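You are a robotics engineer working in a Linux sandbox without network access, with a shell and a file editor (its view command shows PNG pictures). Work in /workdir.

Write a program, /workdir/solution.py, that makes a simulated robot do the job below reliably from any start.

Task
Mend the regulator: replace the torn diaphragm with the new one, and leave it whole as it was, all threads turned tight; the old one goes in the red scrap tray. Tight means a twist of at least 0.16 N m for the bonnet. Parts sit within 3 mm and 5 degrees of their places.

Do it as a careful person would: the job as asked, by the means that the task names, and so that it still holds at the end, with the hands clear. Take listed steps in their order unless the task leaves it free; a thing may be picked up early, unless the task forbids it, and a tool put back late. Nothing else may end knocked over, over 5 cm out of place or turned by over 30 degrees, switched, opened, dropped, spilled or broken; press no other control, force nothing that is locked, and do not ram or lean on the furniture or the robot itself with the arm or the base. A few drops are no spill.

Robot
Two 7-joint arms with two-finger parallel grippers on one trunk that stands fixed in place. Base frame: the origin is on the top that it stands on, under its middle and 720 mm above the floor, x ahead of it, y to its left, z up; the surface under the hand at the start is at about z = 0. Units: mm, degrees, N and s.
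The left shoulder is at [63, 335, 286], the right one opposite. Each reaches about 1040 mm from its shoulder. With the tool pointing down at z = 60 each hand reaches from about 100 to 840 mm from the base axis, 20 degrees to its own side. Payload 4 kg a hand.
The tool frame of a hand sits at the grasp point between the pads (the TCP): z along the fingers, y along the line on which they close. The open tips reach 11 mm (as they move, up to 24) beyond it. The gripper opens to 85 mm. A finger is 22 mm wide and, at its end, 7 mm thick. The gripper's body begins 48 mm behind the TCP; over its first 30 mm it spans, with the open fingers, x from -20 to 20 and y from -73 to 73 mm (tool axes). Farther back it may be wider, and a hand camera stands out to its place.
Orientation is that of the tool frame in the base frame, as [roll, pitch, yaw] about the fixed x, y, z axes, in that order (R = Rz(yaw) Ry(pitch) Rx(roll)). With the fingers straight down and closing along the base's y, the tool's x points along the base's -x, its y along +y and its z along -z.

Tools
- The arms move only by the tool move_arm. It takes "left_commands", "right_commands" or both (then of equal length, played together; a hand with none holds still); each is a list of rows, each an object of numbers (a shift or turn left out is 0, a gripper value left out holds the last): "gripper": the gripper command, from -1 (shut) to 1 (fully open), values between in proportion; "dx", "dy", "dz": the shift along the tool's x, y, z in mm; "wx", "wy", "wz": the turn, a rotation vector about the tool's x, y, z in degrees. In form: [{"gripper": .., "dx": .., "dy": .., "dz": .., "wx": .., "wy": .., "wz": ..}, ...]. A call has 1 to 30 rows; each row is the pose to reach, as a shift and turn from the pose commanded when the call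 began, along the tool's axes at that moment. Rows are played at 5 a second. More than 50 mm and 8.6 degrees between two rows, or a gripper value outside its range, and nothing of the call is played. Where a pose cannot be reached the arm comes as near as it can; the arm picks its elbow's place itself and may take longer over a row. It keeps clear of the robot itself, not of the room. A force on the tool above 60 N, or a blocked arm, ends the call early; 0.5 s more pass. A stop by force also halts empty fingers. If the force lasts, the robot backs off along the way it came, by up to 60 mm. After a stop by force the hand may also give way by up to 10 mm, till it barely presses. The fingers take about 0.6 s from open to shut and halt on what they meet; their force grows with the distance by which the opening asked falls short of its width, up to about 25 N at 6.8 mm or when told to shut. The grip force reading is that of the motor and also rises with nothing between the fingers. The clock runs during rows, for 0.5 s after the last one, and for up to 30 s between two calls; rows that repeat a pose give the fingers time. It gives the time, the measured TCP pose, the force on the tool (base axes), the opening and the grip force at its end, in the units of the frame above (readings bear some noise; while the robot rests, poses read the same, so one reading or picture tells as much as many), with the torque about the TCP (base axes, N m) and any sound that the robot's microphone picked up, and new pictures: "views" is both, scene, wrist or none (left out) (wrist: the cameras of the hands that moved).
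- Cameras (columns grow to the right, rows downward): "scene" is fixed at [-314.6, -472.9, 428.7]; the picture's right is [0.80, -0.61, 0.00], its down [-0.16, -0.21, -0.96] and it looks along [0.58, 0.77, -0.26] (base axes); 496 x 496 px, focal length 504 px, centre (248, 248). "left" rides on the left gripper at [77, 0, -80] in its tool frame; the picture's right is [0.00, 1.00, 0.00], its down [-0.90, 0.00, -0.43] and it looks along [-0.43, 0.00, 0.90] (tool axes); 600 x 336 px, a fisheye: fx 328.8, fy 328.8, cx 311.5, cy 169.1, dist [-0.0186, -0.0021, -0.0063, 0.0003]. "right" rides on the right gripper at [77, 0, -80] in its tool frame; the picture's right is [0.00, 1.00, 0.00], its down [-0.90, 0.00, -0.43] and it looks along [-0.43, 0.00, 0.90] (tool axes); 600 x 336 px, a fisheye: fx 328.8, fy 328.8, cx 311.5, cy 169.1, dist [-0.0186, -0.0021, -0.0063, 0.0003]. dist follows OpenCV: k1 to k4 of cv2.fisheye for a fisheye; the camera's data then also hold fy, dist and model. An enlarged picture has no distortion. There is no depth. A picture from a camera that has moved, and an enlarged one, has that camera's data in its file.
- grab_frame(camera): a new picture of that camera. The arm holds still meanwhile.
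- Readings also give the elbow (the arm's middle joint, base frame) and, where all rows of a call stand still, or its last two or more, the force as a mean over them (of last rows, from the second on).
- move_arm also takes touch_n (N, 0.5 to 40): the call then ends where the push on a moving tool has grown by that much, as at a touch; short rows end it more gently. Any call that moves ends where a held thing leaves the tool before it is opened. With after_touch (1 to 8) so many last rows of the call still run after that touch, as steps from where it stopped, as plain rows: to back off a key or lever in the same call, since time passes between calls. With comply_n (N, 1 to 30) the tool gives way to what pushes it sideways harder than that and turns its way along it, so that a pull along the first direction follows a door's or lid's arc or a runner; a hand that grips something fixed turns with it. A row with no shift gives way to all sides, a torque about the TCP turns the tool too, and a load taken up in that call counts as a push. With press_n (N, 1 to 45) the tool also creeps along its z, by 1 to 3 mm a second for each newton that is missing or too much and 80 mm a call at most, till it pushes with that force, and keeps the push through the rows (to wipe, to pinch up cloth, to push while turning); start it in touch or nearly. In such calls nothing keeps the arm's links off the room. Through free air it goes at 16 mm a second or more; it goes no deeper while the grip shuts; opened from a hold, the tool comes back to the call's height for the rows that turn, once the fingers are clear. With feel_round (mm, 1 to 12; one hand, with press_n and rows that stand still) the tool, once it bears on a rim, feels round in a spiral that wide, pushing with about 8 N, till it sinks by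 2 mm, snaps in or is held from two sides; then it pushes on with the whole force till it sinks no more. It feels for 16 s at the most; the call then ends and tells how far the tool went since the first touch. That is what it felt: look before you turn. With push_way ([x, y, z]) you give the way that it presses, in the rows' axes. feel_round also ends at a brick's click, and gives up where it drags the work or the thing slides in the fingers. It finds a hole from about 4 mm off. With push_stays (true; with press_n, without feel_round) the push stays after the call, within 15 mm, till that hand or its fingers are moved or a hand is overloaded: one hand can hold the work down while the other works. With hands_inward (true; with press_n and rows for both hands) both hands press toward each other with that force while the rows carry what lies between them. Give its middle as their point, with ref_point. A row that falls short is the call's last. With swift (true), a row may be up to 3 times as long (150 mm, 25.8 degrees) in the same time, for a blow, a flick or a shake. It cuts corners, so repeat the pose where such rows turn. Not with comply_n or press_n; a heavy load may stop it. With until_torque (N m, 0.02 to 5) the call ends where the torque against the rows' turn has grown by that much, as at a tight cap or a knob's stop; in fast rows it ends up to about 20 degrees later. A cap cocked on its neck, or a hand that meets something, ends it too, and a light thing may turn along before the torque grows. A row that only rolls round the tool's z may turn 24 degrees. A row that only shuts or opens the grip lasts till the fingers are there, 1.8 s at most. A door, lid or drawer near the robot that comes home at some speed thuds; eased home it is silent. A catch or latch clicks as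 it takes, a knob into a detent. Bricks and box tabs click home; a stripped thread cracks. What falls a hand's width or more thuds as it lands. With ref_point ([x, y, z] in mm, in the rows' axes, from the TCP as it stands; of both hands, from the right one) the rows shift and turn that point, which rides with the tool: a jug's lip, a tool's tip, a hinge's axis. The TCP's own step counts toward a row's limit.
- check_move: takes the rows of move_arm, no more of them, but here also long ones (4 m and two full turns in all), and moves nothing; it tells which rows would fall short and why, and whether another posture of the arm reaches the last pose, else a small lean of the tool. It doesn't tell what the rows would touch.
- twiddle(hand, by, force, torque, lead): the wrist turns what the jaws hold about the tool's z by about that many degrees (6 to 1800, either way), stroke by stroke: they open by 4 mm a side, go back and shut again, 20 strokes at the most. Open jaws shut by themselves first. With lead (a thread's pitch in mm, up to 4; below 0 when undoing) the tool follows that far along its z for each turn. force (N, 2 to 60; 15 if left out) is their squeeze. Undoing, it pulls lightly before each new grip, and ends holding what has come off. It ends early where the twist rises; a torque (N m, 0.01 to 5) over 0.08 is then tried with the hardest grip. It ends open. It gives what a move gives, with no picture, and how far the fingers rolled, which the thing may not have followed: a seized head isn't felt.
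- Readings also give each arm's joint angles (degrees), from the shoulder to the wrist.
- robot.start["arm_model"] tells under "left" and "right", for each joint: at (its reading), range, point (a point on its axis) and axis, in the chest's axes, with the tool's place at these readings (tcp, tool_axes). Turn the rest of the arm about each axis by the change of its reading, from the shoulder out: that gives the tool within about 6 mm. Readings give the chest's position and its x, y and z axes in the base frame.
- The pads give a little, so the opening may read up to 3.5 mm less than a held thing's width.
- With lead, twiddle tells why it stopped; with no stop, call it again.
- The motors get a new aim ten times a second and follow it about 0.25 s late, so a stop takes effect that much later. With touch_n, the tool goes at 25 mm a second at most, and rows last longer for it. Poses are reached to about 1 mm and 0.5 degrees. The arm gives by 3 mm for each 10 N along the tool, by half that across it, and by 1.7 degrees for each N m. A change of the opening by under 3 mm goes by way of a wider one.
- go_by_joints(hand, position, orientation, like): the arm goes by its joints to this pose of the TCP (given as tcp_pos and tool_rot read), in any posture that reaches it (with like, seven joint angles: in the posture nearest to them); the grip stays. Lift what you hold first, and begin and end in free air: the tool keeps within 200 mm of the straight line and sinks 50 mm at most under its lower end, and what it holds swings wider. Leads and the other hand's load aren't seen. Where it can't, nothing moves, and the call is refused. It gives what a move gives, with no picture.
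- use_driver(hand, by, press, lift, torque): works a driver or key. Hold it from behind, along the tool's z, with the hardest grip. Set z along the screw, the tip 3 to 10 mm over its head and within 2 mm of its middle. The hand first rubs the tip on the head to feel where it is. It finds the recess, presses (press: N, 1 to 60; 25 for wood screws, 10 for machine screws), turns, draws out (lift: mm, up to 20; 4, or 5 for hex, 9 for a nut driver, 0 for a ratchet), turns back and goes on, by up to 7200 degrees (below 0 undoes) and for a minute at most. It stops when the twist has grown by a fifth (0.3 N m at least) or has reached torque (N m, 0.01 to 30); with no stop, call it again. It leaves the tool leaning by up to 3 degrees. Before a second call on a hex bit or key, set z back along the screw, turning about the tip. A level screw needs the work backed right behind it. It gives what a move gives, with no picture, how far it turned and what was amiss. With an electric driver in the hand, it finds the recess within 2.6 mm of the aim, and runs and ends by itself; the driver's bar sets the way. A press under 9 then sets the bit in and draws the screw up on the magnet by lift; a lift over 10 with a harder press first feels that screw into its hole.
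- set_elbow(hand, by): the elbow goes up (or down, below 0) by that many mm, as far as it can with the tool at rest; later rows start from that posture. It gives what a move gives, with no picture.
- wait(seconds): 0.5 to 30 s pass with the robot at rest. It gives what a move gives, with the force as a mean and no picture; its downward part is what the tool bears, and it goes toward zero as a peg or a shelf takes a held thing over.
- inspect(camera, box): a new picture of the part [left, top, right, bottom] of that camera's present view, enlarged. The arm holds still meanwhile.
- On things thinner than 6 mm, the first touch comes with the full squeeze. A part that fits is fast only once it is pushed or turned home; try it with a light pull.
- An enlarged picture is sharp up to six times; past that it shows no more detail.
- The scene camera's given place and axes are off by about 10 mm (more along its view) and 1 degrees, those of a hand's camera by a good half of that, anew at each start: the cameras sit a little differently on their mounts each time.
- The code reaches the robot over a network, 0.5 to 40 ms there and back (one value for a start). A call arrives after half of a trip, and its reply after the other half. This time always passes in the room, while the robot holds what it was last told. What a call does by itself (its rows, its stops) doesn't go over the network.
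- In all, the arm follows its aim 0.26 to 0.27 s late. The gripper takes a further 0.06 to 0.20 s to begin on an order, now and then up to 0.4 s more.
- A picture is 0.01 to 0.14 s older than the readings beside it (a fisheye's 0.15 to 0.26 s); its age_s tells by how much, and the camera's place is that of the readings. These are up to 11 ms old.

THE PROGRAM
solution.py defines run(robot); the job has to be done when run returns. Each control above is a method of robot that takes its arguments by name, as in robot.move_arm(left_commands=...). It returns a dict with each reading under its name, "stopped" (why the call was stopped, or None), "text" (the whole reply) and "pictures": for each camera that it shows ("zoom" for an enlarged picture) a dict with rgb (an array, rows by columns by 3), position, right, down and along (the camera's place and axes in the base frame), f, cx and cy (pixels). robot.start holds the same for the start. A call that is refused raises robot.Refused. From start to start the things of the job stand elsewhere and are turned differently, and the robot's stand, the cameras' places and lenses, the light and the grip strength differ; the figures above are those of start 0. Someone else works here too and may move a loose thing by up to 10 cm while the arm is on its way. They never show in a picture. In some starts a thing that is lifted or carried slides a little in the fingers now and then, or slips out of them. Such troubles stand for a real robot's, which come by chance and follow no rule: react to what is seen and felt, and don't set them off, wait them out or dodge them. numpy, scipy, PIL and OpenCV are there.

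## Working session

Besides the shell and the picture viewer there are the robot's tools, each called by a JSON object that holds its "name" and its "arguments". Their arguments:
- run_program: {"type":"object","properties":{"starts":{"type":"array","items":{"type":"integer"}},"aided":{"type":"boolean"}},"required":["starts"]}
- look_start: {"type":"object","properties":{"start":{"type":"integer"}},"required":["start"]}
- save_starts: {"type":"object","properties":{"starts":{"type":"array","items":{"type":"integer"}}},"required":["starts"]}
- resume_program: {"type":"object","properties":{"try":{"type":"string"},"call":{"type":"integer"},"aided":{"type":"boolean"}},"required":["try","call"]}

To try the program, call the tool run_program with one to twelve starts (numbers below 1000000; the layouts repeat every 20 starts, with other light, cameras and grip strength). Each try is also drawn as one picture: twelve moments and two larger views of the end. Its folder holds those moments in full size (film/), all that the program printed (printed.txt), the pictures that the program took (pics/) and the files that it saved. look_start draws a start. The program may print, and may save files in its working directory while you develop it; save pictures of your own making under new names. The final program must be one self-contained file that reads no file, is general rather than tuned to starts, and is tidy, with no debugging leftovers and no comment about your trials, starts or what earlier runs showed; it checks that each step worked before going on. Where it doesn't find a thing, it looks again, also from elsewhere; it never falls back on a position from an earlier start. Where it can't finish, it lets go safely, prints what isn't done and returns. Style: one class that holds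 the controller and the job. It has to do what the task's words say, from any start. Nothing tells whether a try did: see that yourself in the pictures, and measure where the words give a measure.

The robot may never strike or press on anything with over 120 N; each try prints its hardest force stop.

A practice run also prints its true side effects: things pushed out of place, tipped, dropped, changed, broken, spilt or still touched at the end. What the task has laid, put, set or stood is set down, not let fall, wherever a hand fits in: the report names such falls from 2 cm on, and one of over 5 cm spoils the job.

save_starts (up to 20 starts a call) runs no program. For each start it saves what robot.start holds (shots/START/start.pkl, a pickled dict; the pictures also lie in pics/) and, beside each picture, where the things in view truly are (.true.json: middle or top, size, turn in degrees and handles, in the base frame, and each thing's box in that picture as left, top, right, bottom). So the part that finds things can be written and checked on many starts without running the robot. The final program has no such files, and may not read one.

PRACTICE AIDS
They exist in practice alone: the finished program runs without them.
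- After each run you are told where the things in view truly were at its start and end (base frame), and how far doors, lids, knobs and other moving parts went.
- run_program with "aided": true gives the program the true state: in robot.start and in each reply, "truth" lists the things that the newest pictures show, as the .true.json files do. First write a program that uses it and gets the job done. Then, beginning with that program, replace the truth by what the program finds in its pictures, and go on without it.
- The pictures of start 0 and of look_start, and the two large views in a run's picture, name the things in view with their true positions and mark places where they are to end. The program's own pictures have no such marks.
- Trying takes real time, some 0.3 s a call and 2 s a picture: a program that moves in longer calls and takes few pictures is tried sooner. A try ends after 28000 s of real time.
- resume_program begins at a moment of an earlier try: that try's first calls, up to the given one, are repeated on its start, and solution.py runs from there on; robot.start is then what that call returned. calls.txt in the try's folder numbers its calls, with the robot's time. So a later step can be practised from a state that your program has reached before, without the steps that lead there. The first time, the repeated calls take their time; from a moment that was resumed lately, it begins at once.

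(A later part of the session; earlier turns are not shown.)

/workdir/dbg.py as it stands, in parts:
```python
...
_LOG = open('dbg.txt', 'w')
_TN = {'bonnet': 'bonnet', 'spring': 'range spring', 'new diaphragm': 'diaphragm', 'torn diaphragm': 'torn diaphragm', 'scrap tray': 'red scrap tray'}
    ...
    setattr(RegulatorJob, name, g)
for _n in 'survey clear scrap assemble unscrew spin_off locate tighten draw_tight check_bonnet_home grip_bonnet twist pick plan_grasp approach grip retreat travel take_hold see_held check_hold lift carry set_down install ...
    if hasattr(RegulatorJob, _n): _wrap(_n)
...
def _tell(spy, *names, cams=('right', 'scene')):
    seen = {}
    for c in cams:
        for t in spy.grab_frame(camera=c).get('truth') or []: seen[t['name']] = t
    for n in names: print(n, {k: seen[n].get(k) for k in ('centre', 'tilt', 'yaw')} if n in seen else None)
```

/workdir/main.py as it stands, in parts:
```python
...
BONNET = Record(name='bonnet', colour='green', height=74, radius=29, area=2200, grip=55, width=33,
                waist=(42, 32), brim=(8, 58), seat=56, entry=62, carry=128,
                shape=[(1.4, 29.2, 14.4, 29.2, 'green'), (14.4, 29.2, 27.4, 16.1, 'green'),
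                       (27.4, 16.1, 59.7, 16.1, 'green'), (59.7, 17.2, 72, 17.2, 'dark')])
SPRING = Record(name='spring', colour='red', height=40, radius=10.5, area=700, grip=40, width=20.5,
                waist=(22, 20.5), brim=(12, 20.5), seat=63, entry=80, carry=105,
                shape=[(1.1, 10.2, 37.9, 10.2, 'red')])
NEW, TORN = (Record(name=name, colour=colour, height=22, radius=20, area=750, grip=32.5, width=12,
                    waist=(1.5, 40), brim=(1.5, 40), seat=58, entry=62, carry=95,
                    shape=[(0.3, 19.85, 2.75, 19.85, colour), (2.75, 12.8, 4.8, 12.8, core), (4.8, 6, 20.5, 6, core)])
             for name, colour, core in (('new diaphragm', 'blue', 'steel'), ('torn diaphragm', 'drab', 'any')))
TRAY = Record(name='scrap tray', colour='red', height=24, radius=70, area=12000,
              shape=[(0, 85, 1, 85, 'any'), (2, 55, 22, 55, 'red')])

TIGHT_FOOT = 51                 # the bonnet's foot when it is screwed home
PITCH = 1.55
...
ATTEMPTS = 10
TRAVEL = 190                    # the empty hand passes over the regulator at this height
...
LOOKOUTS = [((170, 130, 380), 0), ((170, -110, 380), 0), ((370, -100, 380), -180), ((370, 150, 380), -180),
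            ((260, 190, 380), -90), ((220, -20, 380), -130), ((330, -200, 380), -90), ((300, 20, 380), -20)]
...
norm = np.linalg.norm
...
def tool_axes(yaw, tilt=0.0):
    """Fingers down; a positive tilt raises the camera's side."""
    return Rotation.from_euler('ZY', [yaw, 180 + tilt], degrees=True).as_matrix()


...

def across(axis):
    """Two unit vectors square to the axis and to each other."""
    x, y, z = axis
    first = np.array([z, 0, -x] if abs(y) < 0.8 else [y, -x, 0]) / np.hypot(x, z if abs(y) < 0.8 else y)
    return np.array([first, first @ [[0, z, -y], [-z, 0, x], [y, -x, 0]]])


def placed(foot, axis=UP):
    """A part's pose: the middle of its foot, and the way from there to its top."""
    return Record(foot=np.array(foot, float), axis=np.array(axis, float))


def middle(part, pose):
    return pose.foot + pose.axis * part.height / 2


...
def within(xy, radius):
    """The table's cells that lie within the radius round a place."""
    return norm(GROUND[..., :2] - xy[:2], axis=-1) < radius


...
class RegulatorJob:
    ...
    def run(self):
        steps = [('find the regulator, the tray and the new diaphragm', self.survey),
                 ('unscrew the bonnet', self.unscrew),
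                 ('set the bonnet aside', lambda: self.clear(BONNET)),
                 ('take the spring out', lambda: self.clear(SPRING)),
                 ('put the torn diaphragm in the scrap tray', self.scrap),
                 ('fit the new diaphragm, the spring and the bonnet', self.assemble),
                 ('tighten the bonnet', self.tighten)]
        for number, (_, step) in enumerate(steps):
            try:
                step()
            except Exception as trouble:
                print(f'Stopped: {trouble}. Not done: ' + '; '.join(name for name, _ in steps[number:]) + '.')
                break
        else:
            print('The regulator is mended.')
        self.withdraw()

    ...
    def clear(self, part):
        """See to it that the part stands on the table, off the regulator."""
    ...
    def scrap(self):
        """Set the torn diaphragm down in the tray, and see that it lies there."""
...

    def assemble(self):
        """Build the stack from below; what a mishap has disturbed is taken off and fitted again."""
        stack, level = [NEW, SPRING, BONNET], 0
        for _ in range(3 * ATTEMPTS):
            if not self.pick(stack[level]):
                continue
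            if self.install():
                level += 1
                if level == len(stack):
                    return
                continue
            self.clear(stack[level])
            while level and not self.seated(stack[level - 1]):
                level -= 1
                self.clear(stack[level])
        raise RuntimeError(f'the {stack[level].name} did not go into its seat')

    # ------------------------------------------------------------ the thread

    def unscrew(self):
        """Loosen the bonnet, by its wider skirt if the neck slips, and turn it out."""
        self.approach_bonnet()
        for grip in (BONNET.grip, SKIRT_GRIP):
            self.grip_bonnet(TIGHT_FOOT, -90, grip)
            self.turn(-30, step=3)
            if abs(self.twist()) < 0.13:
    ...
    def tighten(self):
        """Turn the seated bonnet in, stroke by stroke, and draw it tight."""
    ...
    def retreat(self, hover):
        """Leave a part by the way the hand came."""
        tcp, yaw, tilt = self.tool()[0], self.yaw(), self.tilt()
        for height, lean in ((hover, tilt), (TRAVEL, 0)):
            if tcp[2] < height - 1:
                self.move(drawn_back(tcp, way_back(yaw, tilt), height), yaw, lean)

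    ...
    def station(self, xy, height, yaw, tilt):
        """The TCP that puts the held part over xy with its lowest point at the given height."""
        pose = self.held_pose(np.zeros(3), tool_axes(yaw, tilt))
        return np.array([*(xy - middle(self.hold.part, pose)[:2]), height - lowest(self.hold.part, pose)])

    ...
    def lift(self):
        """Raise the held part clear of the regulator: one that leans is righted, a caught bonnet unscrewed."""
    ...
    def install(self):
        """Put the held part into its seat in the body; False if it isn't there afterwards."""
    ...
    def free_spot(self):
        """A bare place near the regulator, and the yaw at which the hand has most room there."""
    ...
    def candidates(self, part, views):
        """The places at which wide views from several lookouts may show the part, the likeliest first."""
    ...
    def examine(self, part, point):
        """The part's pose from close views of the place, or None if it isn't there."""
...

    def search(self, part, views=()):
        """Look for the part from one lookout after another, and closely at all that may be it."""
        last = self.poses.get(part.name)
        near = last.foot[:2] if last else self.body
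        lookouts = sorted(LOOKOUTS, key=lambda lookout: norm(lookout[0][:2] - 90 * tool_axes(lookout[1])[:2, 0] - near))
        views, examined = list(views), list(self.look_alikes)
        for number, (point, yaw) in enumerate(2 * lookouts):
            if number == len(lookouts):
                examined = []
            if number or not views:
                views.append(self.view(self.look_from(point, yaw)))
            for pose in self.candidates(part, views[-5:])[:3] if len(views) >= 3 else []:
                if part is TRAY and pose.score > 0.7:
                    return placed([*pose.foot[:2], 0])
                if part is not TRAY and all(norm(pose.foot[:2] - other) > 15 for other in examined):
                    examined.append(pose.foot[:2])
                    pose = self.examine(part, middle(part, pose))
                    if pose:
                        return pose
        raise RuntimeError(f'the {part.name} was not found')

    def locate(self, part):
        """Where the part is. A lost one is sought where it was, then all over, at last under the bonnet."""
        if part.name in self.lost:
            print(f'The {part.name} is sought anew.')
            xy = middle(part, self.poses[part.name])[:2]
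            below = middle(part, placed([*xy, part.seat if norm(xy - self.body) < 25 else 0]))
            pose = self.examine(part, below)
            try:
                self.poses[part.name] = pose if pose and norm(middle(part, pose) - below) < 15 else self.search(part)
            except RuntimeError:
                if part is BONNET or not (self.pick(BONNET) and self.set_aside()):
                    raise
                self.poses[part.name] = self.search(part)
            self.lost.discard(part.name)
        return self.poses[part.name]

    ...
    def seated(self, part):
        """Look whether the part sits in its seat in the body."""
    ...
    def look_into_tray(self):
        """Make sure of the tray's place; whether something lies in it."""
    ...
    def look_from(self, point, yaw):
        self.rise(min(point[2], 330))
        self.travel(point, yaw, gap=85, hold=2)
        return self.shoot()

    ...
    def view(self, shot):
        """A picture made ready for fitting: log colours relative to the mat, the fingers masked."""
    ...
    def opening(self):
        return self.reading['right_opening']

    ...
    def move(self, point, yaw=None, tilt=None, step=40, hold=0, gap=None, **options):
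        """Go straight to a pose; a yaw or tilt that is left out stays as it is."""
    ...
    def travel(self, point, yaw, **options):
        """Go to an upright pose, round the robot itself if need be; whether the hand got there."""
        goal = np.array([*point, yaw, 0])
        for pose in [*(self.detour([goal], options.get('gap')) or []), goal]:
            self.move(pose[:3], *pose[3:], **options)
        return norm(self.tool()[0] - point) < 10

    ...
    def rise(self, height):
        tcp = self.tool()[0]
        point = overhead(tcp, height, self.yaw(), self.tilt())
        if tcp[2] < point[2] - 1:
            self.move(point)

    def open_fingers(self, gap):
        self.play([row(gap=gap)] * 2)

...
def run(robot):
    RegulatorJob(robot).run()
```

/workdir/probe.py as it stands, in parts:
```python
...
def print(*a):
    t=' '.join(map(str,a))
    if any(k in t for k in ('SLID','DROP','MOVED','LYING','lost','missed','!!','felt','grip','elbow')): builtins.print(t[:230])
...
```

```bash
cd /workdir; python - <<'E'
s=open('main.py').read()
def rep(old,new):
    global s
    assert s.count(old)==1,old; s=s.replace(old,new)
rep("""              shape=[(0, 85, 1, 85, 'any'), (2, 55, 22, 55, 'red')])
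""","""              shape=[(0, 85, 1, 85, 'any'), (2, 55, 22, 55, 'red')])
STACK = [NEW, SPRING, BONNET]
""")
rep("""                 ('tighten the bonnet', self.tighten)]
""","""                 ('tighten the bonnet', self.tighten),
                 ('see that no part is left over', self.review)]
""")
a=s.index("    def assemble(self):"); b=s.index("    # ------------------------------------------------------------ the thread")
s=s[:a]+'''    def assemble(self, level=0):
        """Build the stack up from the given level; what a mishap has disturbed is fitted again."""
        for _ in range(3 * ATTEMPTS):
            if self.pick(STACK[level]):
                level = level + 1 if self.install() else self.strip(level)
            if level == len(STACK):
                return
        raise RuntimeError(f'the {STACK[level].name} did not go into its seat')

    def strip(self, level, doubtful=None):
        """Take the stack down from the given level till what is left is seen to be sound; the level reached."""
        self.clear(STACK[level])
        while level and (doubtful in STACK[:level - 1] or not self.seated(STACK[level - 1])):
            level -= 1
            self.clear(STACK[level])
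        return level

    def review(self):
        """Look the table over, and put right what has been moved out of the tray or the regulator meanwhile."""
        if not self.look_into_tray():
            self.lost.add(TORN.name)
            self.scrap()
        examined = list(self.look_alikes)
        for _ in range(3):
            views = [self.view(self.look_from(*lookout)) for lookout in lookouts_for(self.body)[:4]]
            stray = next((part for part in (NEW, SPRING) if self.recognise(part, views, examined)), None)
            if stray is None:
                return
            print(f'The {stray.name} seems to lie outside, so the regulator is opened again.')
            self.unscrew()
            self.assemble(self.strip(STACK.index(BONNET), stray))
            self.tighten()
        raise RuntimeError('parts keep turning up outside the regulator')

'''+s[b:]
a=s.index("    def search(self, part, views=()):"); b=s.index("    def locate(self, part):")
s=s[:a]+'''    def recognise(self, part, views, examined):
        """The part's pose, if it is at a place that wide views suggest and that hasn't been examined yet."""
        for pose in self.candidates(part, views)[:3]:
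            if part is TRAY and pose.score > 0.7:
                return placed([*pose.foot[:2], 0])
            if part is not TRAY and all(norm(pose.foot[:2] - other) > 15 for other in examined):
                examined.append(pose.foot[:2])
                pose = self.examine(part, middle(part, pose))
                if pose:
                    return pose
        return None

    def search(self, part, views=()):
        """Look for the part from one lookout after another, and closely at all that may be it."""
        last = self.poses.get(part.name)
        views, examined = list(views), list(self.look_alikes)
        for number, lookout in enumerate(2 * lookouts_for(last.foot[:2] if last else self.body)):
            if number == len(LOOKOUTS):
                examined = []
            if number or not views:
                views.append(self.view(self.look_from(*lookout)))
            pose = self.recognise(part, views[-5:], examined) if len(views) >= 3 else None
            if pose:
                return pose
        raise RuntimeError(f'the {part.name} was not found')

'''+s[b:]
rep("""def across(axis):
""",'''def lookouts_for(xy):
    """The lookouts, first those whose view is aimed nearest to the place."""
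    return sorted(LOOKOUTS, key=lambda lookout: norm(lookout[0][:2] - 90 * tool_axes(lookout[1])[:2, 0] - xy))


def across(axis):
''')
open('main.py','w').write(s)
d=open('dbg.py').read()
d=d.replace("'survey clear scrap assemble","'review strip recognise survey clear scrap assemble")
open('dbg.py','w').write(d)
E
awk 'length>120' main.py
cat > stray.py <<'E'

def _SCRIPT(job, spy):
    """A part is taken out of its place behind the program's back."""
    k = int(abs(sum(spy.start['right_tcp_pos']) * 10)); rng = np.random.default_rng(k)
    mode = _MODES[k % len(_MODES)]; print('MODE', mode); _LOG.write(f'MODE {mode}\n')
    pick, done = job.pick, []
    def steal(part, floor):
        old = job.poses[part.name]
        if part is TORN: job.lost.add(TORN.name)
        for _ in range(3):
            if pick(part): break
        spot, yaw = job.free_spot(); tilt = 33 if part is SPRING and rng.random() < .7 else 0
        if job.lift():
            job.travel(job.station(spot, 105, yaw, 0), yaw, step=16); job.move(job.station(spot, 105, yaw, tilt), yaw, tilt, step=16)
            job.move(job.station(spot, 14, yaw, tilt), yaw, tilt, step=8, touch_n=4); job.open_fingers(job.opening() + 22); job.hold = None
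            job.retreat(100)
        job.hold = None; job.rise(TRAVEL); _tell(spy, _TN[part.name]); job.clutter[within(spot, 0)] = 0
        job.poses[part.name] = old; job.lost.discard(part.name)
    def sneaky(part):
        if not done and mode == 'spring' and part is BONNET and job.poses[TORN.name] is job.poses[TRAY.name]:
            done.append(1); steal(SPRING, 0)
        if not done and mode == 'new' and part is SPRING and job.poses[TORN.name] is job.poses[TRAY.name]:
            done.append(1); steal(NEW, 0)
        if not done and mode == 'torn' and part is SPRING and job.poses[TORN.name] is job.poses[TRAY.name]:
            done.append(1); steal(TORN, 0)
        return pick(part)
    job.pick = sneaky
    job.run()
_MODES = ['spring', 'spring', 'new', 'torn', 'spring']
E
cat main.py dbg.py stray.py > solution.py; python -c "import solution"; rm -f dbg.txt
```

```text
(no output)
```

{"name": "run_program", "arguments": {"starts": [220,222,224,225,228,229,231,233,238,239], "aided": true}}

```text
start 220: the program ran to its end; ended at 996 s after 757 calls; force stops 0; side effects: none; picture: runs/042_start220/film.png
truly, at the start (base frame, mm): diaphragm middle [77.0, 70.0, 11.0], turned -137.0 degrees; bonnet middle [295.0, 65.0, 88.0], turned -90.0 degrees; red scrap tray top [320.0, 230.0, 4.0], turned -90.0 degrees; regulator leaflet middle [593.0, 140.0, 133.0], turned -92.0 degrees; scrap tray middle [320.0, 230.0, 12.0], turned -90.0 degrees; yellow hose plug middle [144.0, 432.0, 8.0], turned -90.0 degrees
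truly, at the end (base frame, mm): diaphragm middle [295.0, 65.0, 69.0], turned -120.0 degrees; bonnet middle [295.0, 65.0, 88.0], turned 169.0 degrees; torn diaphragm middle [322.0, 231.0, 15.0], turned -84.0 degrees; red scrap tray top [320.0, 230.0, 4.0], turned -90.0 degrees; scrap tray middle [320.0, 230.0, 12.0], turned -90.0 degrees; regulator leaflet middle [593.0, 140.0, 133.0], turned -92.0 degrees; pulse sensor middle [230.0, -230.0, 28.0], turned -90.0 degrees
MODE spring
range spring {'centre': [396.0, 59.0, 10.0], 'tilt': 90, 'yaw': -52.0}
The bonnet was tightened with 0.27 N m.
The spring seems to lie outside, so the regulator is opened again.
The spring is sought anew.
The bonnet was tightened with 0.27 N m.
The regulator is mended.
calls 757 pics 106 clock 995.6

start 222: the program ran to its end; ended at 1608 s after 1280 calls; force stops 0; side effects: none; picture: runs/042_start222/film.png
truly, at the start (base frame, mm): diaphragm middle [208.0, 169.0, 11.0], turned 81.0 degrees; bonnet middle [215.0, 55.0, 88.0], turned -180.0 degrees; red scrap tray top [380.0, 30.0, 4.0], turned -180.0 degrees; scrap tray middle [380.0, 30.0, 12.0], turned -180.0 degrees; regulator leaflet middle [155.0, -163.0, 133.0], turned -180.0 degrees; yellow hose middle [610.0, 307.0, 4.0]; yellow hose plug middle [582.0, 207.0, 8.0], turned -180.0 degrees; yellow hose plug middle [638.0, 207.0, 8.0], turned 180.0 degrees; dust cap middle [750.0, -245.0, 355.0], turned -90.0 degrees; green hose middle [718.0, 307.0, 4.0]
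truly, at the end (base frame, mm): diaphragm middle [215.0, 55.0, 69.0], turned 79.0 degrees; bonnet middle [215.0, 55.0, 88.0], turned -148.0 degrees; torn diaphragm middle [379.0, 32.0, 15.0], turned -170.0 degrees; red scrap tray top [380.0, 30.0, 4.0], turned -180.0 degrees; regulator leaflet middle [155.0, -164.0, 133.0], turned -180.0 degrees; scrap tray middle [380.0, 30.0, 12.0], turned -180.0 degrees
MODE new
diaphragm {'centre': [160.0, 228.0, 11.0], 'tilt': 0, 'yaw': 90.0}
The bonnet slipped out of the fingers.
The bonnet is sought anew.
The bonnet slipped out of the fingers.
The bonnet is sought anew.
The bonnet was tightened with 0.28 N m.
The new diaphragm seems to lie outside, so the regulator is opened again.
The new diaphragm is sought anew.
The bonnet was tightened with 0.28 N m.
The regulator is mended.
calls 1280 pics 192 clock 1608.5

start 224: the program ran to its end; ended at 877 s after 598 calls; force stops 0; side effects: none; picture: runs/042_start224/film.png
truly, at the start (base frame, mm): diaphragm middle [87.0, -29.0, 11.0], turned 158.0 degrees; bonnet middle [245.0, 165.0, 88.0], turned -90.0 degrees; red scrap tray top [270.0, 330.0, 4.0], turned -90.0 degrees; dust cap middle [545.0, 700.0, 355.0], turned 0.0 degrees; gas meter middle [610.0, 685.0, 220.0], turned 0.0 degrees; dust cap middle [675.0, 700.0, 355.0], turned 0.0 degrees; regulator leaflet middle [538.0, 181.0, 133.0], turned -90.0 degrees; pulse sensor middle [180.0, -130.0, 28.0], turned -90.0 degrees; scrap tray middle [270.0, 330.0, 12.0], turned -90.0 degrees
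truly, at the end (base frame, mm): bonnet middle [245.0, 165.0, 88.0], turned 25.0 degrees; torn diaphragm middle [313.0, 159.0, 11.0], turned -31.0 degrees; red scrap tray top [271.0, 329.0, 4.0], turned -90.0 degrees; dust cap middle [545.0, 700.0, 355.0], turned 0.0 degrees; regulator leaflet middle [538.0, 181.0, 133.0], turned -90.0 degrees; scrap tray middle [271.0, 329.0, 12.0], turned -90.0 degrees; pulse sensor middle [180.0, -130.0, 28.0], turned -90.0 degrees
MODE torn
The torn diaphragm is sought anew.
torn diaphragm {'centre': [247.0, 39.0, 11.0], 'tilt': 0, 'yaw': -82.0}
The bonnet was tightened with 0.29 N m.
The torn diaphragm is sought anew.
Stopped: the arm was stopped on its way (stopped in row 12 (right hand): the arm was blocked (hand on something outside); the commanded pose is now the measured one). Not done: see that no part is left over.
calls 598 pics 100 clock 876.7

start 225: the program ran to its end; ended at 698 s after 616 calls; force stops 0; side effects: none; picture: runs/042_start225/film.png
truly, at the start (base frame, mm): diaphragm middle [160.0, -12.0, 11.0], turned -180.0 degrees; bonnet middle [295.0, 65.0, 88.0], turned -90.0 degrees; red scrap tray top [320.0, 230.0, 4.0], turned -90.0 degrees; regulator leaflet middle [553.0, 111.0, 133.0], turned -74.0 degrees; scrap tray middle [320.0, 230.0, 12.0], turned -90.0 degrees; dust cap middle [595.0, 600.0, 355.0], turned 0.0 degrees; pulse sensor middle [230.0, -230.0, 28.0], turned -90.0 degrees
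truly, at the end (base frame, mm): diaphragm middle [295.0, 65.0, 69.0], turned -163.0 degrees; range spring middle [183.0, 49.0, 10.0], turned -15.0 degrees; bonnet middle [287.0, 67.0, 95.0], turned 30.0 degrees; torn diaphragm middle [321.0, 231.0, 15.0], turned -100.0 degrees; red scrap tray top [320.0, 230.0, 4.0], turned -90.0 degrees; scrap tray middle [320.0, 230.0, 12.0], turned -90.0 degrees; regulator leaflet middle [553.0, 111.0, 133.0], turned -74.0 degrees; pulse sensor middle [230.0, -230.0, 28.0], turned -90.0 degrees; dust cap middle [595.0, 600.0, 355.0], turned 0.0 degrees; yellow hose plug middle [144.0, 432.0, 8.0], turned -90.0 degrees
MODE spring
range spring {'centre': [183.0, 49.0, 10.0], 'tilt': 90, 'yaw': -15.0}
The bonnet was tightened with 0.28 N m.
The spring seems to lie outside, so the regulator is opened again.
Stopped: there is no free place for the bonnet. Not done: see that no part is left over.
calls 616 pics 70 clock 698.0

start 228: the program ran to its end; ended at 673 s after 520 calls; force stops 0; side effects: none; picture: runs/042_start228/film.png
truly, at the start (base frame, mm): diaphragm middle [79.0, -19.0, 11.0], turned 89.0 degrees; bonnet middle [245.0, 115.0, 88.0], turned -90.0 degrees; red scrap tray top [270.0, 280.0, 4.0], turned -90.0 degrees; dust cap middle [545.0, 650.0, 355.0], turned 0.0 degrees; regulator leaflet middle [481.0, 189.0, 133.0], turned -82.0 degrees; gas meter middle [610.0, 635.0, 220.0], turned 0.0 degrees; scrap tray middle [270.0, 280.0, 12.0], turned -90.0 degrees; pulse sensor middle [180.0, -180.0, 28.0], turned -90.0 degrees
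truly, at the end (base frame, mm): diaphragm middle [245.0, 115.0, 69.0], turned 167.0 degrees; bonnet middle [245.0, 115.0, 88.0], turned 35.0 degrees; torn diaphragm middle [270.0, 282.0, 15.0], turned -98.0 degrees; red scrap tray top [269.0, 280.0, 4.0], turned -90.0 degrees; dust cap middle [545.0, 650.0, 355.0], turned 0.0 degrees; regulator leaflet middle [481.0, 189.0, 133.0], turned -82.0 degrees; pulse sensor middle [180.0, -180.0, 28.0], turned -90.0 degrees
MODE torn
The torn diaphragm is sought anew.
torn diaphragm {'centre': [345.0, 51.0, 11.0], 'tilt': 0, 'yaw': -86.0}
The bonnet was tightened with 0.29 N m.
The torn diaphragm is sought anew.
The regulator is mended.
calls 520 pics 79 clock 673.1

start 229: the program ran to its end; ended at 1021 s after 784 calls; force stops 0; side effects: none; picture: runs/042_start229/film.png
truly, at the start (base frame, mm): diaphragm middle [288.0, -121.0, 11.0], turned -61.0 degrees; bonnet middle [245.0, 65.0, 88.0], turned -90.0 degrees; red scrap tray top [270.0, 230.0, 4.0], turned -90.0 degrees; dust cap middle [545.0, 600.0, 355.0], turned 0.0 degrees; gas meter middle [610.0, 585.0, 220.0], turned 0.0 degrees; dust cap middle [675.0, 600.0, 355.0], turned 0.0 degrees; regulator leaflet middle [482.0, 97.0, 133.0], turned -80.0 degrees; scrap tray middle [270.0, 230.0, 12.0], turned -90.0 degrees; pulse sensor middle [180.0, -230.0, 28.0], turned -90.0 degrees
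truly, at the end (base frame, mm): diaphragm middle [245.0, 65.0, 69.0], turned -39.0 degrees; bonnet middle [245.0, 65.0, 88.0], turned 145.0 degrees; torn diaphragm middle [269.0, 231.0, 15.0], turned -70.0 degrees; red scrap tray top [270.0, 230.0, 4.0], turned -90.0 degrees; dust cap middle [545.0, 600.0, 355.0], turned 0.0 degrees; regulator leaflet middle [482.0, 97.0, 133.0], turned -80.0 degrees; scrap tray middle [270.0, 230.0, 12.0], turned -90.0 degrees; dust cap middle [675.0, 600.0, 355.0], turned 0.0 degrees; gas meter middle [610.0, 585.0, 220.0], turned 0.0 degrees; pulse sensor middle [180.0, -230.0, 28.0], turned -90.0 degrees
MODE spring
range spring {'centre': [320.0, -44.0, 20.0], 'tilt': 0, 'yaw': -51.0}
The bonnet was tightened with 0.28 N m.
The spring seems to lie outside, so the regulator is opened again.
The spring is sought anew.
The bonnet was tightened with 0.28 N m.
The regulator is mended.
calls 784 pics 103 clock 1021.1

start 231: the program ran to its end; ended at 1036 s after 788 calls; force stops 0; side effects: none; picture: runs/042_start231/film.png
truly, at the start (base frame, mm): diaphragm middle [149.0, -49.0, 11.0], turned -156.0 degrees; bonnet middle [295.0, 115.0, 88.0], turned -90.0 degrees; red scrap tray top [320.0, 280.0, 4.0], turned -90.0 degrees; dust cap middle [595.0, 650.0, 355.0], turned 0.0 degrees; regulator leaflet middle [581.0, 161.0, 133.0], turned -95.0 degrees; pulse sensor middle [230.0, -180.0, 28.0], turned -90.0 degrees; scrap tray middle [320.0, 280.0, 12.0], turned -90.0 degrees; gas meter middle [660.0, 635.0, 220.0], turned 0.0 degrees; dust cap middle [725.0, 650.0, 355.0], turned 0.0 degrees; yellow hose plug middle [144.0, 482.0, 8.0], turned -90.0 degrees
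truly, at the end (base frame, mm): diaphragm middle [295.0, 115.0, 69.0], turned -122.0 degrees; bonnet middle [295.0, 115.0, 88.0], turned 171.0 degrees; torn diaphragm middle [320.0, 280.0, 15.0], turned -101.0 degrees; red scrap tray top [320.0, 280.0, 4.0], turned -90.0 degrees; dust cap middle [595.0, 650.0, 355.0], turned 0.0 degrees; pulse sensor middle [230.0, -180.0, 28.0], turned -90.0 degrees; regulator leaflet middle [581.0, 161.0, 133.0], turned -95.0 degrees
MODE spring
range spring {'centre': [405.0, 86.0, 10.0], 'tilt': 90, 'yaw': 129.0}
The bonnet was tightened with 0.28 N m.
The spring seems to lie outside, so the regulator is opened again.
The spring is sought anew.
The bonnet was tightened with 0.28 N m.
The regulator is mended.
calls 788 pics 106 clock 1036.4

start 233: the program ran to its end; ended at 961 s after 738 calls; force stops 0; side effects: none; picture: runs/042_start233/film.png
truly, at the start (base frame, mm): diaphragm middle [395.0, -246.0, 11.0], turned 105.0 degrees; bonnet middle [295.0, 65.0, 88.0], turned -90.0 degrees; red scrap tray top [320.0, 230.0, 4.0], turned -90.0 degrees; pulse sensor middle [230.0, -230.0, 28.0], turned -90.0 degrees; regulator leaflet middle [560.0, 133.0, 133.0], turned -79.0 degrees; scrap tray middle [320.0, 230.0, 12.0], turned -90.0 degrees
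truly, at the end (base frame, mm): diaphragm middle [296.0, 65.0, 69.0], turned 115.0 degrees; bonnet middle [295.0, 65.0, 88.0], turned 141.0 degrees; torn diaphragm middle [322.0, 230.0, 15.0], turned -84.0 degrees; red scrap tray top [320.0, 230.0, 4.0], turned -90.0 degrees; dust cap middle [595.0, 600.0, 355.0], turned 0.0 degrees; regulator leaflet middle [560.0, 133.0, 133.0], turned -79.0 degrees; scrap tray middle [320.0, 230.0, 12.0], turned -90.0 degrees; pulse sensor middle [230.0, -230.0, 28.0], turned -90.0 degrees
MODE spring
range spring {'centre': [180.0, 30.0, 20.0], 'tilt': 0, 'yaw': -69.0}
The bonnet was tightened with 0.28 N m.
The spring seems to lie outside, so the regulator is opened again.
The spring is sought anew.
The bonnet was tightened with 0.29 N m.
The regulator is mended.
calls 738 pics 104 clock 960.5

start 238: the program ran to its end; ended at 996 s after 772 calls; force stops 0; side effects: none; picture: runs/042_start238/film.png
truly, at the start (base frame, mm): diaphragm middle [301.0, 75.0, 11.0], turned 74.0 degrees; bonnet middle [295.0, 165.0, 88.0], turned -90.0 degrees; red scrap tray top [320.0, 330.0, 4.0], turned -90.0 degrees; dust cap middle [595.0, 700.0, 355.0], turned 0.0 degrees; regulator leaflet middle [550.0, 202.0, 133.0], turned -97.0 degrees; pulse sensor middle [230.0, -130.0, 28.0], turned -90.0 degrees; gas meter middle [660.0, 685.0, 220.0], turned 0.0 degrees; dust cap middle [725.0, 700.0, 355.0], turned 0.0 degrees; scrap tray middle [320.0, 330.0, 12.0], turned -90.0 degrees; yellow hose plug middle [144.0, 532.0, 8.0], turned -90.0 degrees
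truly, at the end (base frame, mm): diaphragm middle [296.0, 165.0, 69.0], turned 94.0 degrees; bonnet middle [295.0, 165.0, 88.0], turned 146.0 degrees; torn diaphragm middle [321.0, 331.0, 15.0], turned -72.0 degrees; red scrap tray top [320.0, 330.0, 4.0], turned -90.0 degrees; dust cap middle [595.0, 700.0, 355.0], turned 0.0 degrees; pulse sensor middle [230.0, -130.0, 28.0], turned -90.0 degrees; regulator leaflet middle [550.0, 202.0, 133.0], turned -97.0 degrees
MODE spring
range spring {'centre': [376.0, 56.0, 20.0], 'tilt': 0, 'yaw': 158.0}
The bonnet was tightened with 0.29 N m.
The spring seems to lie outside, so the regulator is opened again.
The spring is sought anew.
The bonnet was tightened with 0.26 N m.
The regulator is mended.
calls 772 pics 103 clock 996.0

start 239: the program ran to its end; ended at 978 s after 757 calls; force stops 0; side effects: none; picture: runs/042_start239/film.png
truly, at the start (base frame, mm): diaphragm middle [335.0, 110.0, 11.0], turned -96.0 degrees; bonnet middle [245.0, 65.0, 88.0], turned -90.0 degrees; red scrap tray top [270.0, 230.0, 4.0], turned -90.0 degrees; dust cap middle [545.0, 600.0, 355.0], turned 0.0 degrees; regulator leaflet middle [536.0, 72.0, 133.0], turned -93.0 degrees; dust cap middle [675.0, 600.0, 355.0], turned 0.0 degrees; gas meter middle [610.0, 585.0, 220.0], turned 0.0 degrees; scrap tray middle [270.0, 230.0, 12.0], turned -90.0 degrees
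truly, at the end (base frame, mm): diaphragm middle [245.0, 65.0, 69.0], turned -88.0 degrees; bonnet middle [245.0, 65.0, 88.0], turned 171.0 degrees; torn diaphragm middle [271.0, 230.0, 15.0], turned -101.0 degrees; red scrap tray top [270.0, 230.0, 4.0], turned -90.0 degrees; dust cap middle [545.0, 600.0, 355.0], turned 0.0 degrees; regulator leaflet middle [536.0, 72.0, 133.0], turned -93.0 degrees; dust cap middle [675.0, 600.0, 355.0], turned 0.0 degrees; scrap tray middle [270.0, 230.0, 12.0], turned -90.0 degrees; gas meter middle [610.0, 585.0, 220.0], turned 0.0 degrees; pulse sensor middle [180.0, -230.0, 28.0], turned -90.0 degrees
MODE spring
range spring {'centre': [354.0, 15.0, 20.0], 'tilt': 0, 'yaw': 127.0}
The bonnet was tightened with 0.28 N m.
The spring seems to lie outside, so the regulator is opened again.
The spring is sought anew.
The bonnet was tightened with 0.29 N m.
The regulator is mended.
calls 757 pics 103 clock 978.1
```

```bash
cd /workdir; sed -n '/^> review/,$p' runs/042_start224/dbg.txt | grep -v "> measure\|> see_held\|> check_hold\|travel True\|> travel\|> locate\|> plan_grasp\|inspect pic" | cut -c1-260 | tail -70
```

```text
          #533 move n1  t750.1 [226.5, 219.7, 330.8] [-179.9, -0.1, 130.7] F[-0.6, 0.6, -0.5] T-0.01 op85.3 
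            #535 move n13  t753.2 [220.2, -19.8, 378.4] [-179.9, -0.1, 50.2] F[0.6, -1.3, -0.4] T0.0 op85.3 
          #536 grab_frame pic87
          > recognise torn diaphragm [<rec> <rec> <rec> <rec> <rec>] [[ 184.8 -363.9] [521.6 -38.2] [ 566.5 -125.4] [274.9 167.6] [206.8 164.6] [247.3 160.7] [235.5 171.5] [246.6 197.5]]
            > candidates torn diaphragm [<rec> <rec> <rec> <rec> <rec>]
            < candidates [<[246.9 196.6  22.8] tilt 0 az 0 s0.27> <[221.9 165.3 -20.8] tilt 0 az 0 s0.28> <[242.6 134.7  11.5] tilt 0 az 0 s0.29>] cpu 23.4
            > examine torn diaphragm [221.9 165.3  -9.8]
                #539 move n8  t778.8 [252.0, 171.4, 299.8] [179.9, -0.3, 12.3] F[-0.5, -0.4, -0.1] T0.01 op85.3 
                #543 move n11  t781.5 [230.4, 194.9, 300.8] [-179.9, -0.1, 72.2] F[0.0, 0.6, 0.1] T0.03 op85.3 
                #547 move n11  t784.3 [201.8, 186.9, 300.7] [179.9, -0.1, 131.9] F[0.0, 0.0, 0.0] T-0.02 op85.3 
            < examine None RT 0.44 cpu 10.4
            > examine torn diaphragm [242.6 134.7  22.5]
                #551 move n19  t798.9 [273.0, 139.6, 299.7] [-180.0, 0.1, 9.2] F[0.1, -0.5, 0.2] T0.04 op85.3 
                #555 move n10  t801.5 [253.1, 162.8, 299.9] [179.8, 0.2, 68.8] F[0.4, 0.0, 0.5] T0.0 op85.3 
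                #559 move n11  t804.3 [223.8, 157.8, 300.2] [-179.8, -0.1, 128.9] F[0.0, -0.6, -0.3] T0.03 op85.3 
            < examine None RT 0.13 cpu 8.0
          < recognise None cpu 41.8
          #561 move n1  t812.9 [222.8, 157.7, 330.8] [179.7, -0.3, 128.9] F[-0.3, -0.3, 0.1] T0.03 op85.3 
            #563 move n9  t815.2 [170.1, -109.4, 380.2] [-179.6, 0.3, 180.0] F[-0.8, 0.3, 0.1] T-0.04 op85.3 
          #564 grab_frame pic94
          > recognise torn diaphragm [<rec> <rec> <rec> <rec> <rec>] [[ 184.8 -363.9] [521.6 -38.2] [ 566.5 -125.4] [274.9 167.6] [206.8 164.6] [247.3 160.7] [235.5 171.5] [246.6 197.5] [221.9 165.3] [242.6 134.7]]
            > candidates torn diaphragm [<rec> <rec> <rec> <rec> <rec>]
            < candidates [<[242.8 135.7  13.6] tilt 0 az 0 s0.31>] cpu 12.5
          < recognise None cpu 12.5
            #566 move n15  t831.3 [330.5, -200.1, 378.7] [-179.8, 0.0, 90.0] F[0.3, 0.8, 0.6] T0.02 op85.3 
          #567 grab_frame pic95
          > recognise torn diaphragm [<rec> <rec> <rec> <rec> <rec>] [[ 184.8 -363.9] [521.6 -38.2] [ 566.5 -125.4] [274.9 167.6] [206.8 164.6] [247.3 160.7] [235.5 171.5] [246.6 197.5] [221.9 165.3] [242.6 134.7]]
            > candidates torn diaphragm [<rec> <rec> <rec> <rec> <rec>]
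            < candidates [<[247.1  38.5  -5.7] tilt 0 az 0 s0.78> <[480.1 235.7  21.2] tilt 0 az 0 s0.26> <[471.3  55.4  17.1] tilt 0 az 0 s0.31>] cpu 7.6
            > examine torn diaphragm [247.1  38.5   5.3]
                #570 move n14  t842.3 [277.2, 41.0, 300.7] [179.9, 0.2, 3.4] F[-1.0, -0.6, 0.9] T0.01 op85.3 
                #574 move n11  t845.1 [260.9, 65.1, 300.3] [-179.9, -0.1, 63.6] F[0.1, -0.4, -0.4] T-0.02 op85.3 
                #578 move n11  t847.8 [230.4, 63.8, 300.0] [179.7, -0.2, 123.4] F[-0.6, -0.6, -0.6] T0.0 op85.3 
            < examine <[247.2  37.8   0. ] tilt 0 az 0> pose <[247.2  37.8   0. ] tilt 0 az 0> TRUE mid [247.0, 39.0, 11.0] tilt 0 err [ 0.2 -1.2  0. ] age 0 RT 0.96 cpu 1.1
          < recognise <[247.2  37.8   0. ] tilt 0 az 0> cpu 8.7
        < search <[247.2  37.8   0. ] tilt 0 az 0> pose <[247.2  37.8   0. ] tilt 0 az 0> TRUE mid [247.0, 39.0, 11.0] tilt 0 err [ 0.2 -1.2  0. ] age 0 cpu 175.8
      < locate <[247.2  37.8   0. ] tilt 0 az 0> cpu 185.8
      < plan_grasp <grasp [247.2  37.8  32.5] twist -15 w12 tilt 0 True> cpu 0.0
      > approach <grasp [247.2  37.8  32.5] twist -15 w12 tilt 0 True>
          #582 move n11  t851.6 [247.0, 36.7, 300.1] [179.9, 0.1, 48.6] F[-0.5, 0.8, -0.1] T-0.03 op30.8 
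        #583 move n5  t853.2 [246.7, 38.3, 190.0] [179.8, 0.2, 48.2] F[0.9, -0.2, -1.0] T0.02 op30.8 
        #584 move n15 {'touch_n': 4} t859.1 [247.6, 38.3, 63.7] [179.8, -0.3, 48.7] F[-0.2, 0.5, -0.1] T-0.02 op30.8 
      < approach True cpu 0.0
      > grip torn diaphragm <grasp [247.2  37.8  32.5] twist -15 w12 tilt 0 True>
        < measure 0.20 pose <[247.3  37.7   0. ] tilt 0 az 0> TRUE mid [247.0, 39.0, 11.0] tilt 0 err [ 0.3 -1.3  0. ] age 0 LK torn 0.96 cpu 0.2
        < plan_grasp <grasp [247.3  37.7  32.5] twist -15 w12 tilt 0 True> cpu 0.0
        #586 move n2  t860.3 [248.0, 38.0, 64.0] [-179.7, 0.2, 48.2] F[-0.4, 0.8, 0.2] T-0.02 op30.8 
        #587 move n8 {'touch_n': 4} t862.4 [247.6, 37.6, 33.1] [-179.7, 0.2, 48.2] F[-0.5, -0.2, -0.8] T0.0 op30.8 
        < measure 0.36 pose <[247.6  37.9   0. ] tilt 0 az 0> TRUE mid [247.0, 39.0, 11.0] tilt 0 err [ 0.6 -1.1  0. ] age 0 LK torn 0.98 cpu 0.2
        #589 move n3  t864.2 [247.5, 37.6, 33.1] [-179.7, 0.2, 48.2] F[0.8, 0.9, 0.3] T-0.01 op12.0 
        > take_hold torn diaphragm <[247.6  37.9   0. ] tilt 0 az 0> True
          < see_held None pose <[247.6  37.9   0. ] tilt 0 az -42> TRUE mid [248.0, 38.0, 11.0] tilt 0 err [-0.4 -0.1 -0. ] age 0 grasp [ 0.4 22.1 -0.2] askew False cpu 0.0
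        < take_hold None pose <[247.6  37.9   0. ] tilt 0 az -42> TRUE mid [248.0, 38.0, 11.0] tilt 0 err [-0.4 -0.1 -0. ] age 0 grasp [ 0.4 22.1 -0.2] askew False cpu 0.0
      < grip True cpu 0.5
    < pick True cpu 186.3
    > set_down [271.8 328.4] 4 -107.60
      > carry [271.8 328.4] 22 -107.60
        > lift 
          #591 move n5 {'touch_n': 12} t865.7 [247.0, 38.0, 52.9] [-179.6, 0.2, 48.2] F[0.2, 0.5, 0.6] T-0.01 op12.0 
          #592 move n7  t867.6 [246.5, 36.8, 128.3] [179.9, 0.0, 48.2] F[0.9, 0.1, 0.5] T0.02 op12.0 
            < see_held None pose <[246.8  37.1  95.2] tilt 0 az -158> TRUE mid [247.0, 37.0, 106.0] tilt 1 err [-0.2  0.1  0.2] age 0 grasp [ 0.4 22.1 -0.2] askew False cpu 0.0
          < check_hold True pose <[246.8  37.1  95.2] tilt 0 az -158> TRUE mid [247.0, 37.0, 106.0] tilt 1 err [-0.2  0.1  0.2] age 0 grasp [ 0.4 22.1 -0.2] askew False cpu 0.0
        < lift True cpu 0.0
          #594 move n21  t870.5 [258.5, 134.6, 131.3] [175.3, 9.5, 62.9] F[-1.7, -2.2, 1.9] T0.06 op11.6 ['stopped in row 12 (right hand): the arm was blocked (hand on something outside); the commanded pose is now the measured one']
> withdraw 
  #595 move n2 {'touch_n': 3} t871.8 [259.8, 132.6, 127.9] [179.3, 0.9, 63.5] F[-0.7, 0.9, -1.2] T0.0 op11.6 ['TOUCH']
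  #596 move n30 {'touch_n': 2.5} t873.7 [260.3, 132.8, 110.8] [179.4, 0.9, 63.5] F[0.8, -1.2, 0.8] T0.01 op11.6 ['TOUCH']
  #597 move n2  t875.0 [263.2, 129.4, 110.4] [179.2, 1.0, 63.2] F[3.8, -6.7, 2.3] T0.05 op29.2 
  #598 move n5  t876.7 [260.4, 132.6, 300.6] [180.0, -0.1, 63.4] F[-0.7, 0.0, -0.4] T0.01 op30.6 
< withdraw None cpu 0.0
```

```bash
cd /workdir; tail -70 runs/042_start225/dbg.txt | cut -c1-230 | tail -50
```

```text
        #569 chk 'row 1 (row 1: joint 6, 7 at its end (1 is at the shoulder); short by 12.0 mm and 0.0 degrees; another posture of the arm '
        #570 chk 'row 1, 3 (row 1: joint 6, 7 at its end (1 is at the shoulder); short by 12.0 mm and 0.0 degrees; another posture of the a'
        #571 chk 'row 1 (row 1: joint 6, 7 at its end (1 is at the shoulder); short by 12.0 mm and 0.0 degrees; another posture of the arm '
        #572 chk 'row 1, 3 (row 1: joint 6, 7 at its end (1 is at the shoulder); short by 12.0 mm and 0.0 degrees; another posture of the a'
        #573 chk 'row 1 (row 1: joint 6, 7 at its end (1 is at the shoulder); short by 12.0 mm and 0.0 degrees; another posture of the arm '
        #574 chk 'row 1, 3 (row 1: joint 6, 7 at its end (1 is at the shoulder); short by 12.0 mm and 0.0 degrees; another posture of the a'
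        #575 chk 'row 1, 2, 3, 4, 5 (row 1: joint 6, 7 at its end (1 is at the shoulder); short by 12.0 mm and 0.0 degrees; another posture'
        #576 chk 'row 1, 3, 7, 8, 9 (row 1: joint 6, 7 at its end (1 is at the shoulder); short by 12.0 mm and 0.0 degrees; another posture'
        #577 chk 'row 1 (row 1: joint 6, 7 at its end (1 is at the shoulder); short by 12.0 mm and 0.0 degrees; another posture of the arm '
        #578 chk 'row 1, 3 (row 1: joint 6, 7 at its end (1 is at the shoulder); short by 12.0 mm and 0.0 degrees; another posture of the a'
        #579 chk 'row 1 (row 1: joint 6, 7 at its end (1 is at the shoulder); short by 12.0 mm and 0.0 degrees; another posture of the arm '
        #580 chk 'row 1, 3 (row 1: joint 6, 7 at its end (1 is at the shoulder); short by 12.0 mm and 0.0 degrees; another posture of the a'
        #581 chk 'row 1 (row 1: joint 6, 7 at its end (1 is at the shoulder); short by 12.0 mm and 0.0 degrees; another posture of the arm '
        #582 chk 'row 1, 3 (row 1: joint 6, 7 at its end (1 is at the shoulder); short by 12.0 mm and 0.0 degrees; another posture of the a'
        #583 chk 'row 1 (row 1: joint 6, 7 at its end (1 is at the shoulder); short by 12.0 mm and 0.0 degrees; another posture of the arm '
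        #584 chk 'row 1, 3 (row 1: joint 6, 7 at its end (1 is at the shoulder); short by 12.0 mm and 0.0 degrees; another posture of the a'
        #585 chk 'row 1 (row 1: joint 6, 7 at its end (1 is at the shoulder); short by 12.0 mm and 0.0 degrees; another posture of the arm '
        #586 chk 'row 1, 3 (row 1: joint 6, 7 at its end (1 is at the shoulder); short by 12.0 mm and 0.0 degrees; another posture of the a'
        #587 chk 'row 1 (row 1: joint 6, 7 at its end (1 is at the shoulder); short by 12.0 mm and 0.0 degrees; another posture of the arm '
        #588 chk 'row 1, 3 (row 1: joint 6, 7 at its end (1 is at the shoulder); short by 12.0 mm and 0.0 degrees; another posture of the a'
        #589 chk 'row 1 (row 1: joint 6, 7 at its end (1 is at the shoulder); short by 12.0 mm and 0.0 degrees; another posture of the arm '
        #590 chk 'row 1, 3 (row 1: joint 6, 7 at its end (1 is at the shoulder); short by 12.0 mm and 0.0 degrees; another posture of the a'
        #591 chk 'row 1 (row 1: joint 6, 7 at its end (1 is at the shoulder); short by 12.0 mm and 0.0 degrees; another posture of the arm '
        #592 chk 'row 1, 3 (row 1: joint 6, 7 at its end (1 is at the shoulder); short by 12.0 mm and 0.0 degrees; another posture of the a'
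        #593 chk 'row 1 (row 1: joint 6, 7 at its end (1 is at the shoulder); short by 12.0 mm and 0.0 degrees; another posture of the arm '
        #594 chk 'row 1, 3 (row 1: joint 6, 7 at its end (1 is at the shoulder); short by 12.0 mm and 0.0 degrees; another posture of the a'
        #595 chk 'row 1 (row 1: joint 6, 7 at its end (1 is at the shoulder); short by 12.0 mm and 0.0 degrees; another posture of the arm '
        #596 chk 'row 1, 3 (row 1: joint 6, 7 at its end (1 is at the shoulder); short by 12.0 mm and 0.0 degrees; another posture of the a'
        #597 chk 'row 1, 2, 3, 4, 5 (row 1: joint 6, 7 at its end (1 is at the shoulder); short by 12.0 mm and 0.0 degrees; another posture'
        #598 chk 'row 1, 3, 4, 5, 6, 7, 8, 9 (row 1: joint 6, 7 at its end (1 is at the shoulder); short by 12.0 mm and 0.0 degrees; anothe'
        #599 chk 'row 1 (row 1: joint 6, 7 at its end (1 is at the shoulder); short by 12.0 mm and 0.0 degrees; another posture of the arm '
        #600 chk 'row 1, 3 (row 1: joint 6, 7 at its end (1 is at the shoulder); short by 12.0 mm and 0.0 degrees; another posture of the a'
        #601 chk 'row 1 (row 1: joint 6, 7 at its end (1 is at the shoulder); short by 12.0 mm and 0.0 degrees; another posture of the arm '
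        #602 chk 'row 1, 3 (row 1: joint 6, 7 at its end (1 is at the shoulder); short by 12.0 mm and 0.0 degrees; another posture of the a'
        #603 chk 'row 1, 2, 3, 4, 5 (row 1: joint 6, 7 at its end (1 is at the shoulder); short by 12.0 mm and 0.0 degrees; another posture'
        #604 chk 'row 1, 3, 4, 5, 6, 7, 8, 9 (row 1: joint 6, 7 at its end (1 is at the shoulder); short by 12.0 mm and 0.0 degrees; anothe'
        #605 chk 'row 1 (row 1: joint 6, 7 at its end (1 is at the shoulder); short by 12.0 mm and 0.0 degrees; another posture of the arm '
        #606 chk 'row 1, 3 (row 1: joint 6, 7 at its end (1 is at the shoulder); short by 12.0 mm and 0.0 degrees; another posture of the a'
        #607 chk 'row 1, 2, 3, 4, 5 (row 1: joint 6, 7 at its end (1 is at the shoulder); short by 12.0 mm and 0.0 degrees; another posture'
        #608 chk 'row 1, 3, 6, 7, 8, 9 (row 1: joint 6, 7 at its end (1 is at the shoulder); short by 12.0 mm and 0.0 degrees; another post'
        #609 chk 'row 1 (row 1: joint 6, 7 at its end (1 is at the shoulder); short by 12.0 mm and 0.0 degrees; another posture of the arm '
        #610 chk 'row 1, 3 (row 1: joint 6, 7 at its end (1 is at the shoulder); short by 12.0 mm and 0.0 degrees; another posture of the a'
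        #611 chk 'row 1 (row 1: joint 6, 7 at its end (1 is at the shoulder); short by 12.0 mm and 0.0 degrees; another posture of the arm '
        #612 chk 'row 1, 3 (row 1: joint 6, 7 at its end (1 is at the shoulder); short by 12.0 mm and 0.0 degrees; another posture of the a'
> withdraw 
  #613 move n1 {'touch_n': 3} t694.4 [292.7, 64.0, 123.1] [179.8, 0.1, 119.2] F[0.5, -0.2, -1.2] T0.04 op32.9 
  #614 move n30 {'touch_n': 2.5} t695.7 [291.8, 64.1, 118.3] [179.8, 0.1, 119.2] F[0.7, -0.7, -0.4] T0.0 op32.9 ['TOUCH']
  #615 move n2  t697.1 [291.9, 64.1, 118.2] [-179.8, -0.2, 119.2] F[0.5, -0.1, 0.3] T-0.01 op52.4 
  #616 move n5  t698.0 [290.6, 64.4, 179.4] [179.8, 0.2, 119.2] F[-0.3, -0.4, 0.7] T0.02 op52.4 ['right hand out of reach, approached as far as the arm can: row 2 (row 2: joint 6, 7 at its end (1 is at the shoulder); short by 13.0
< withdraw None cpu 0.0
```

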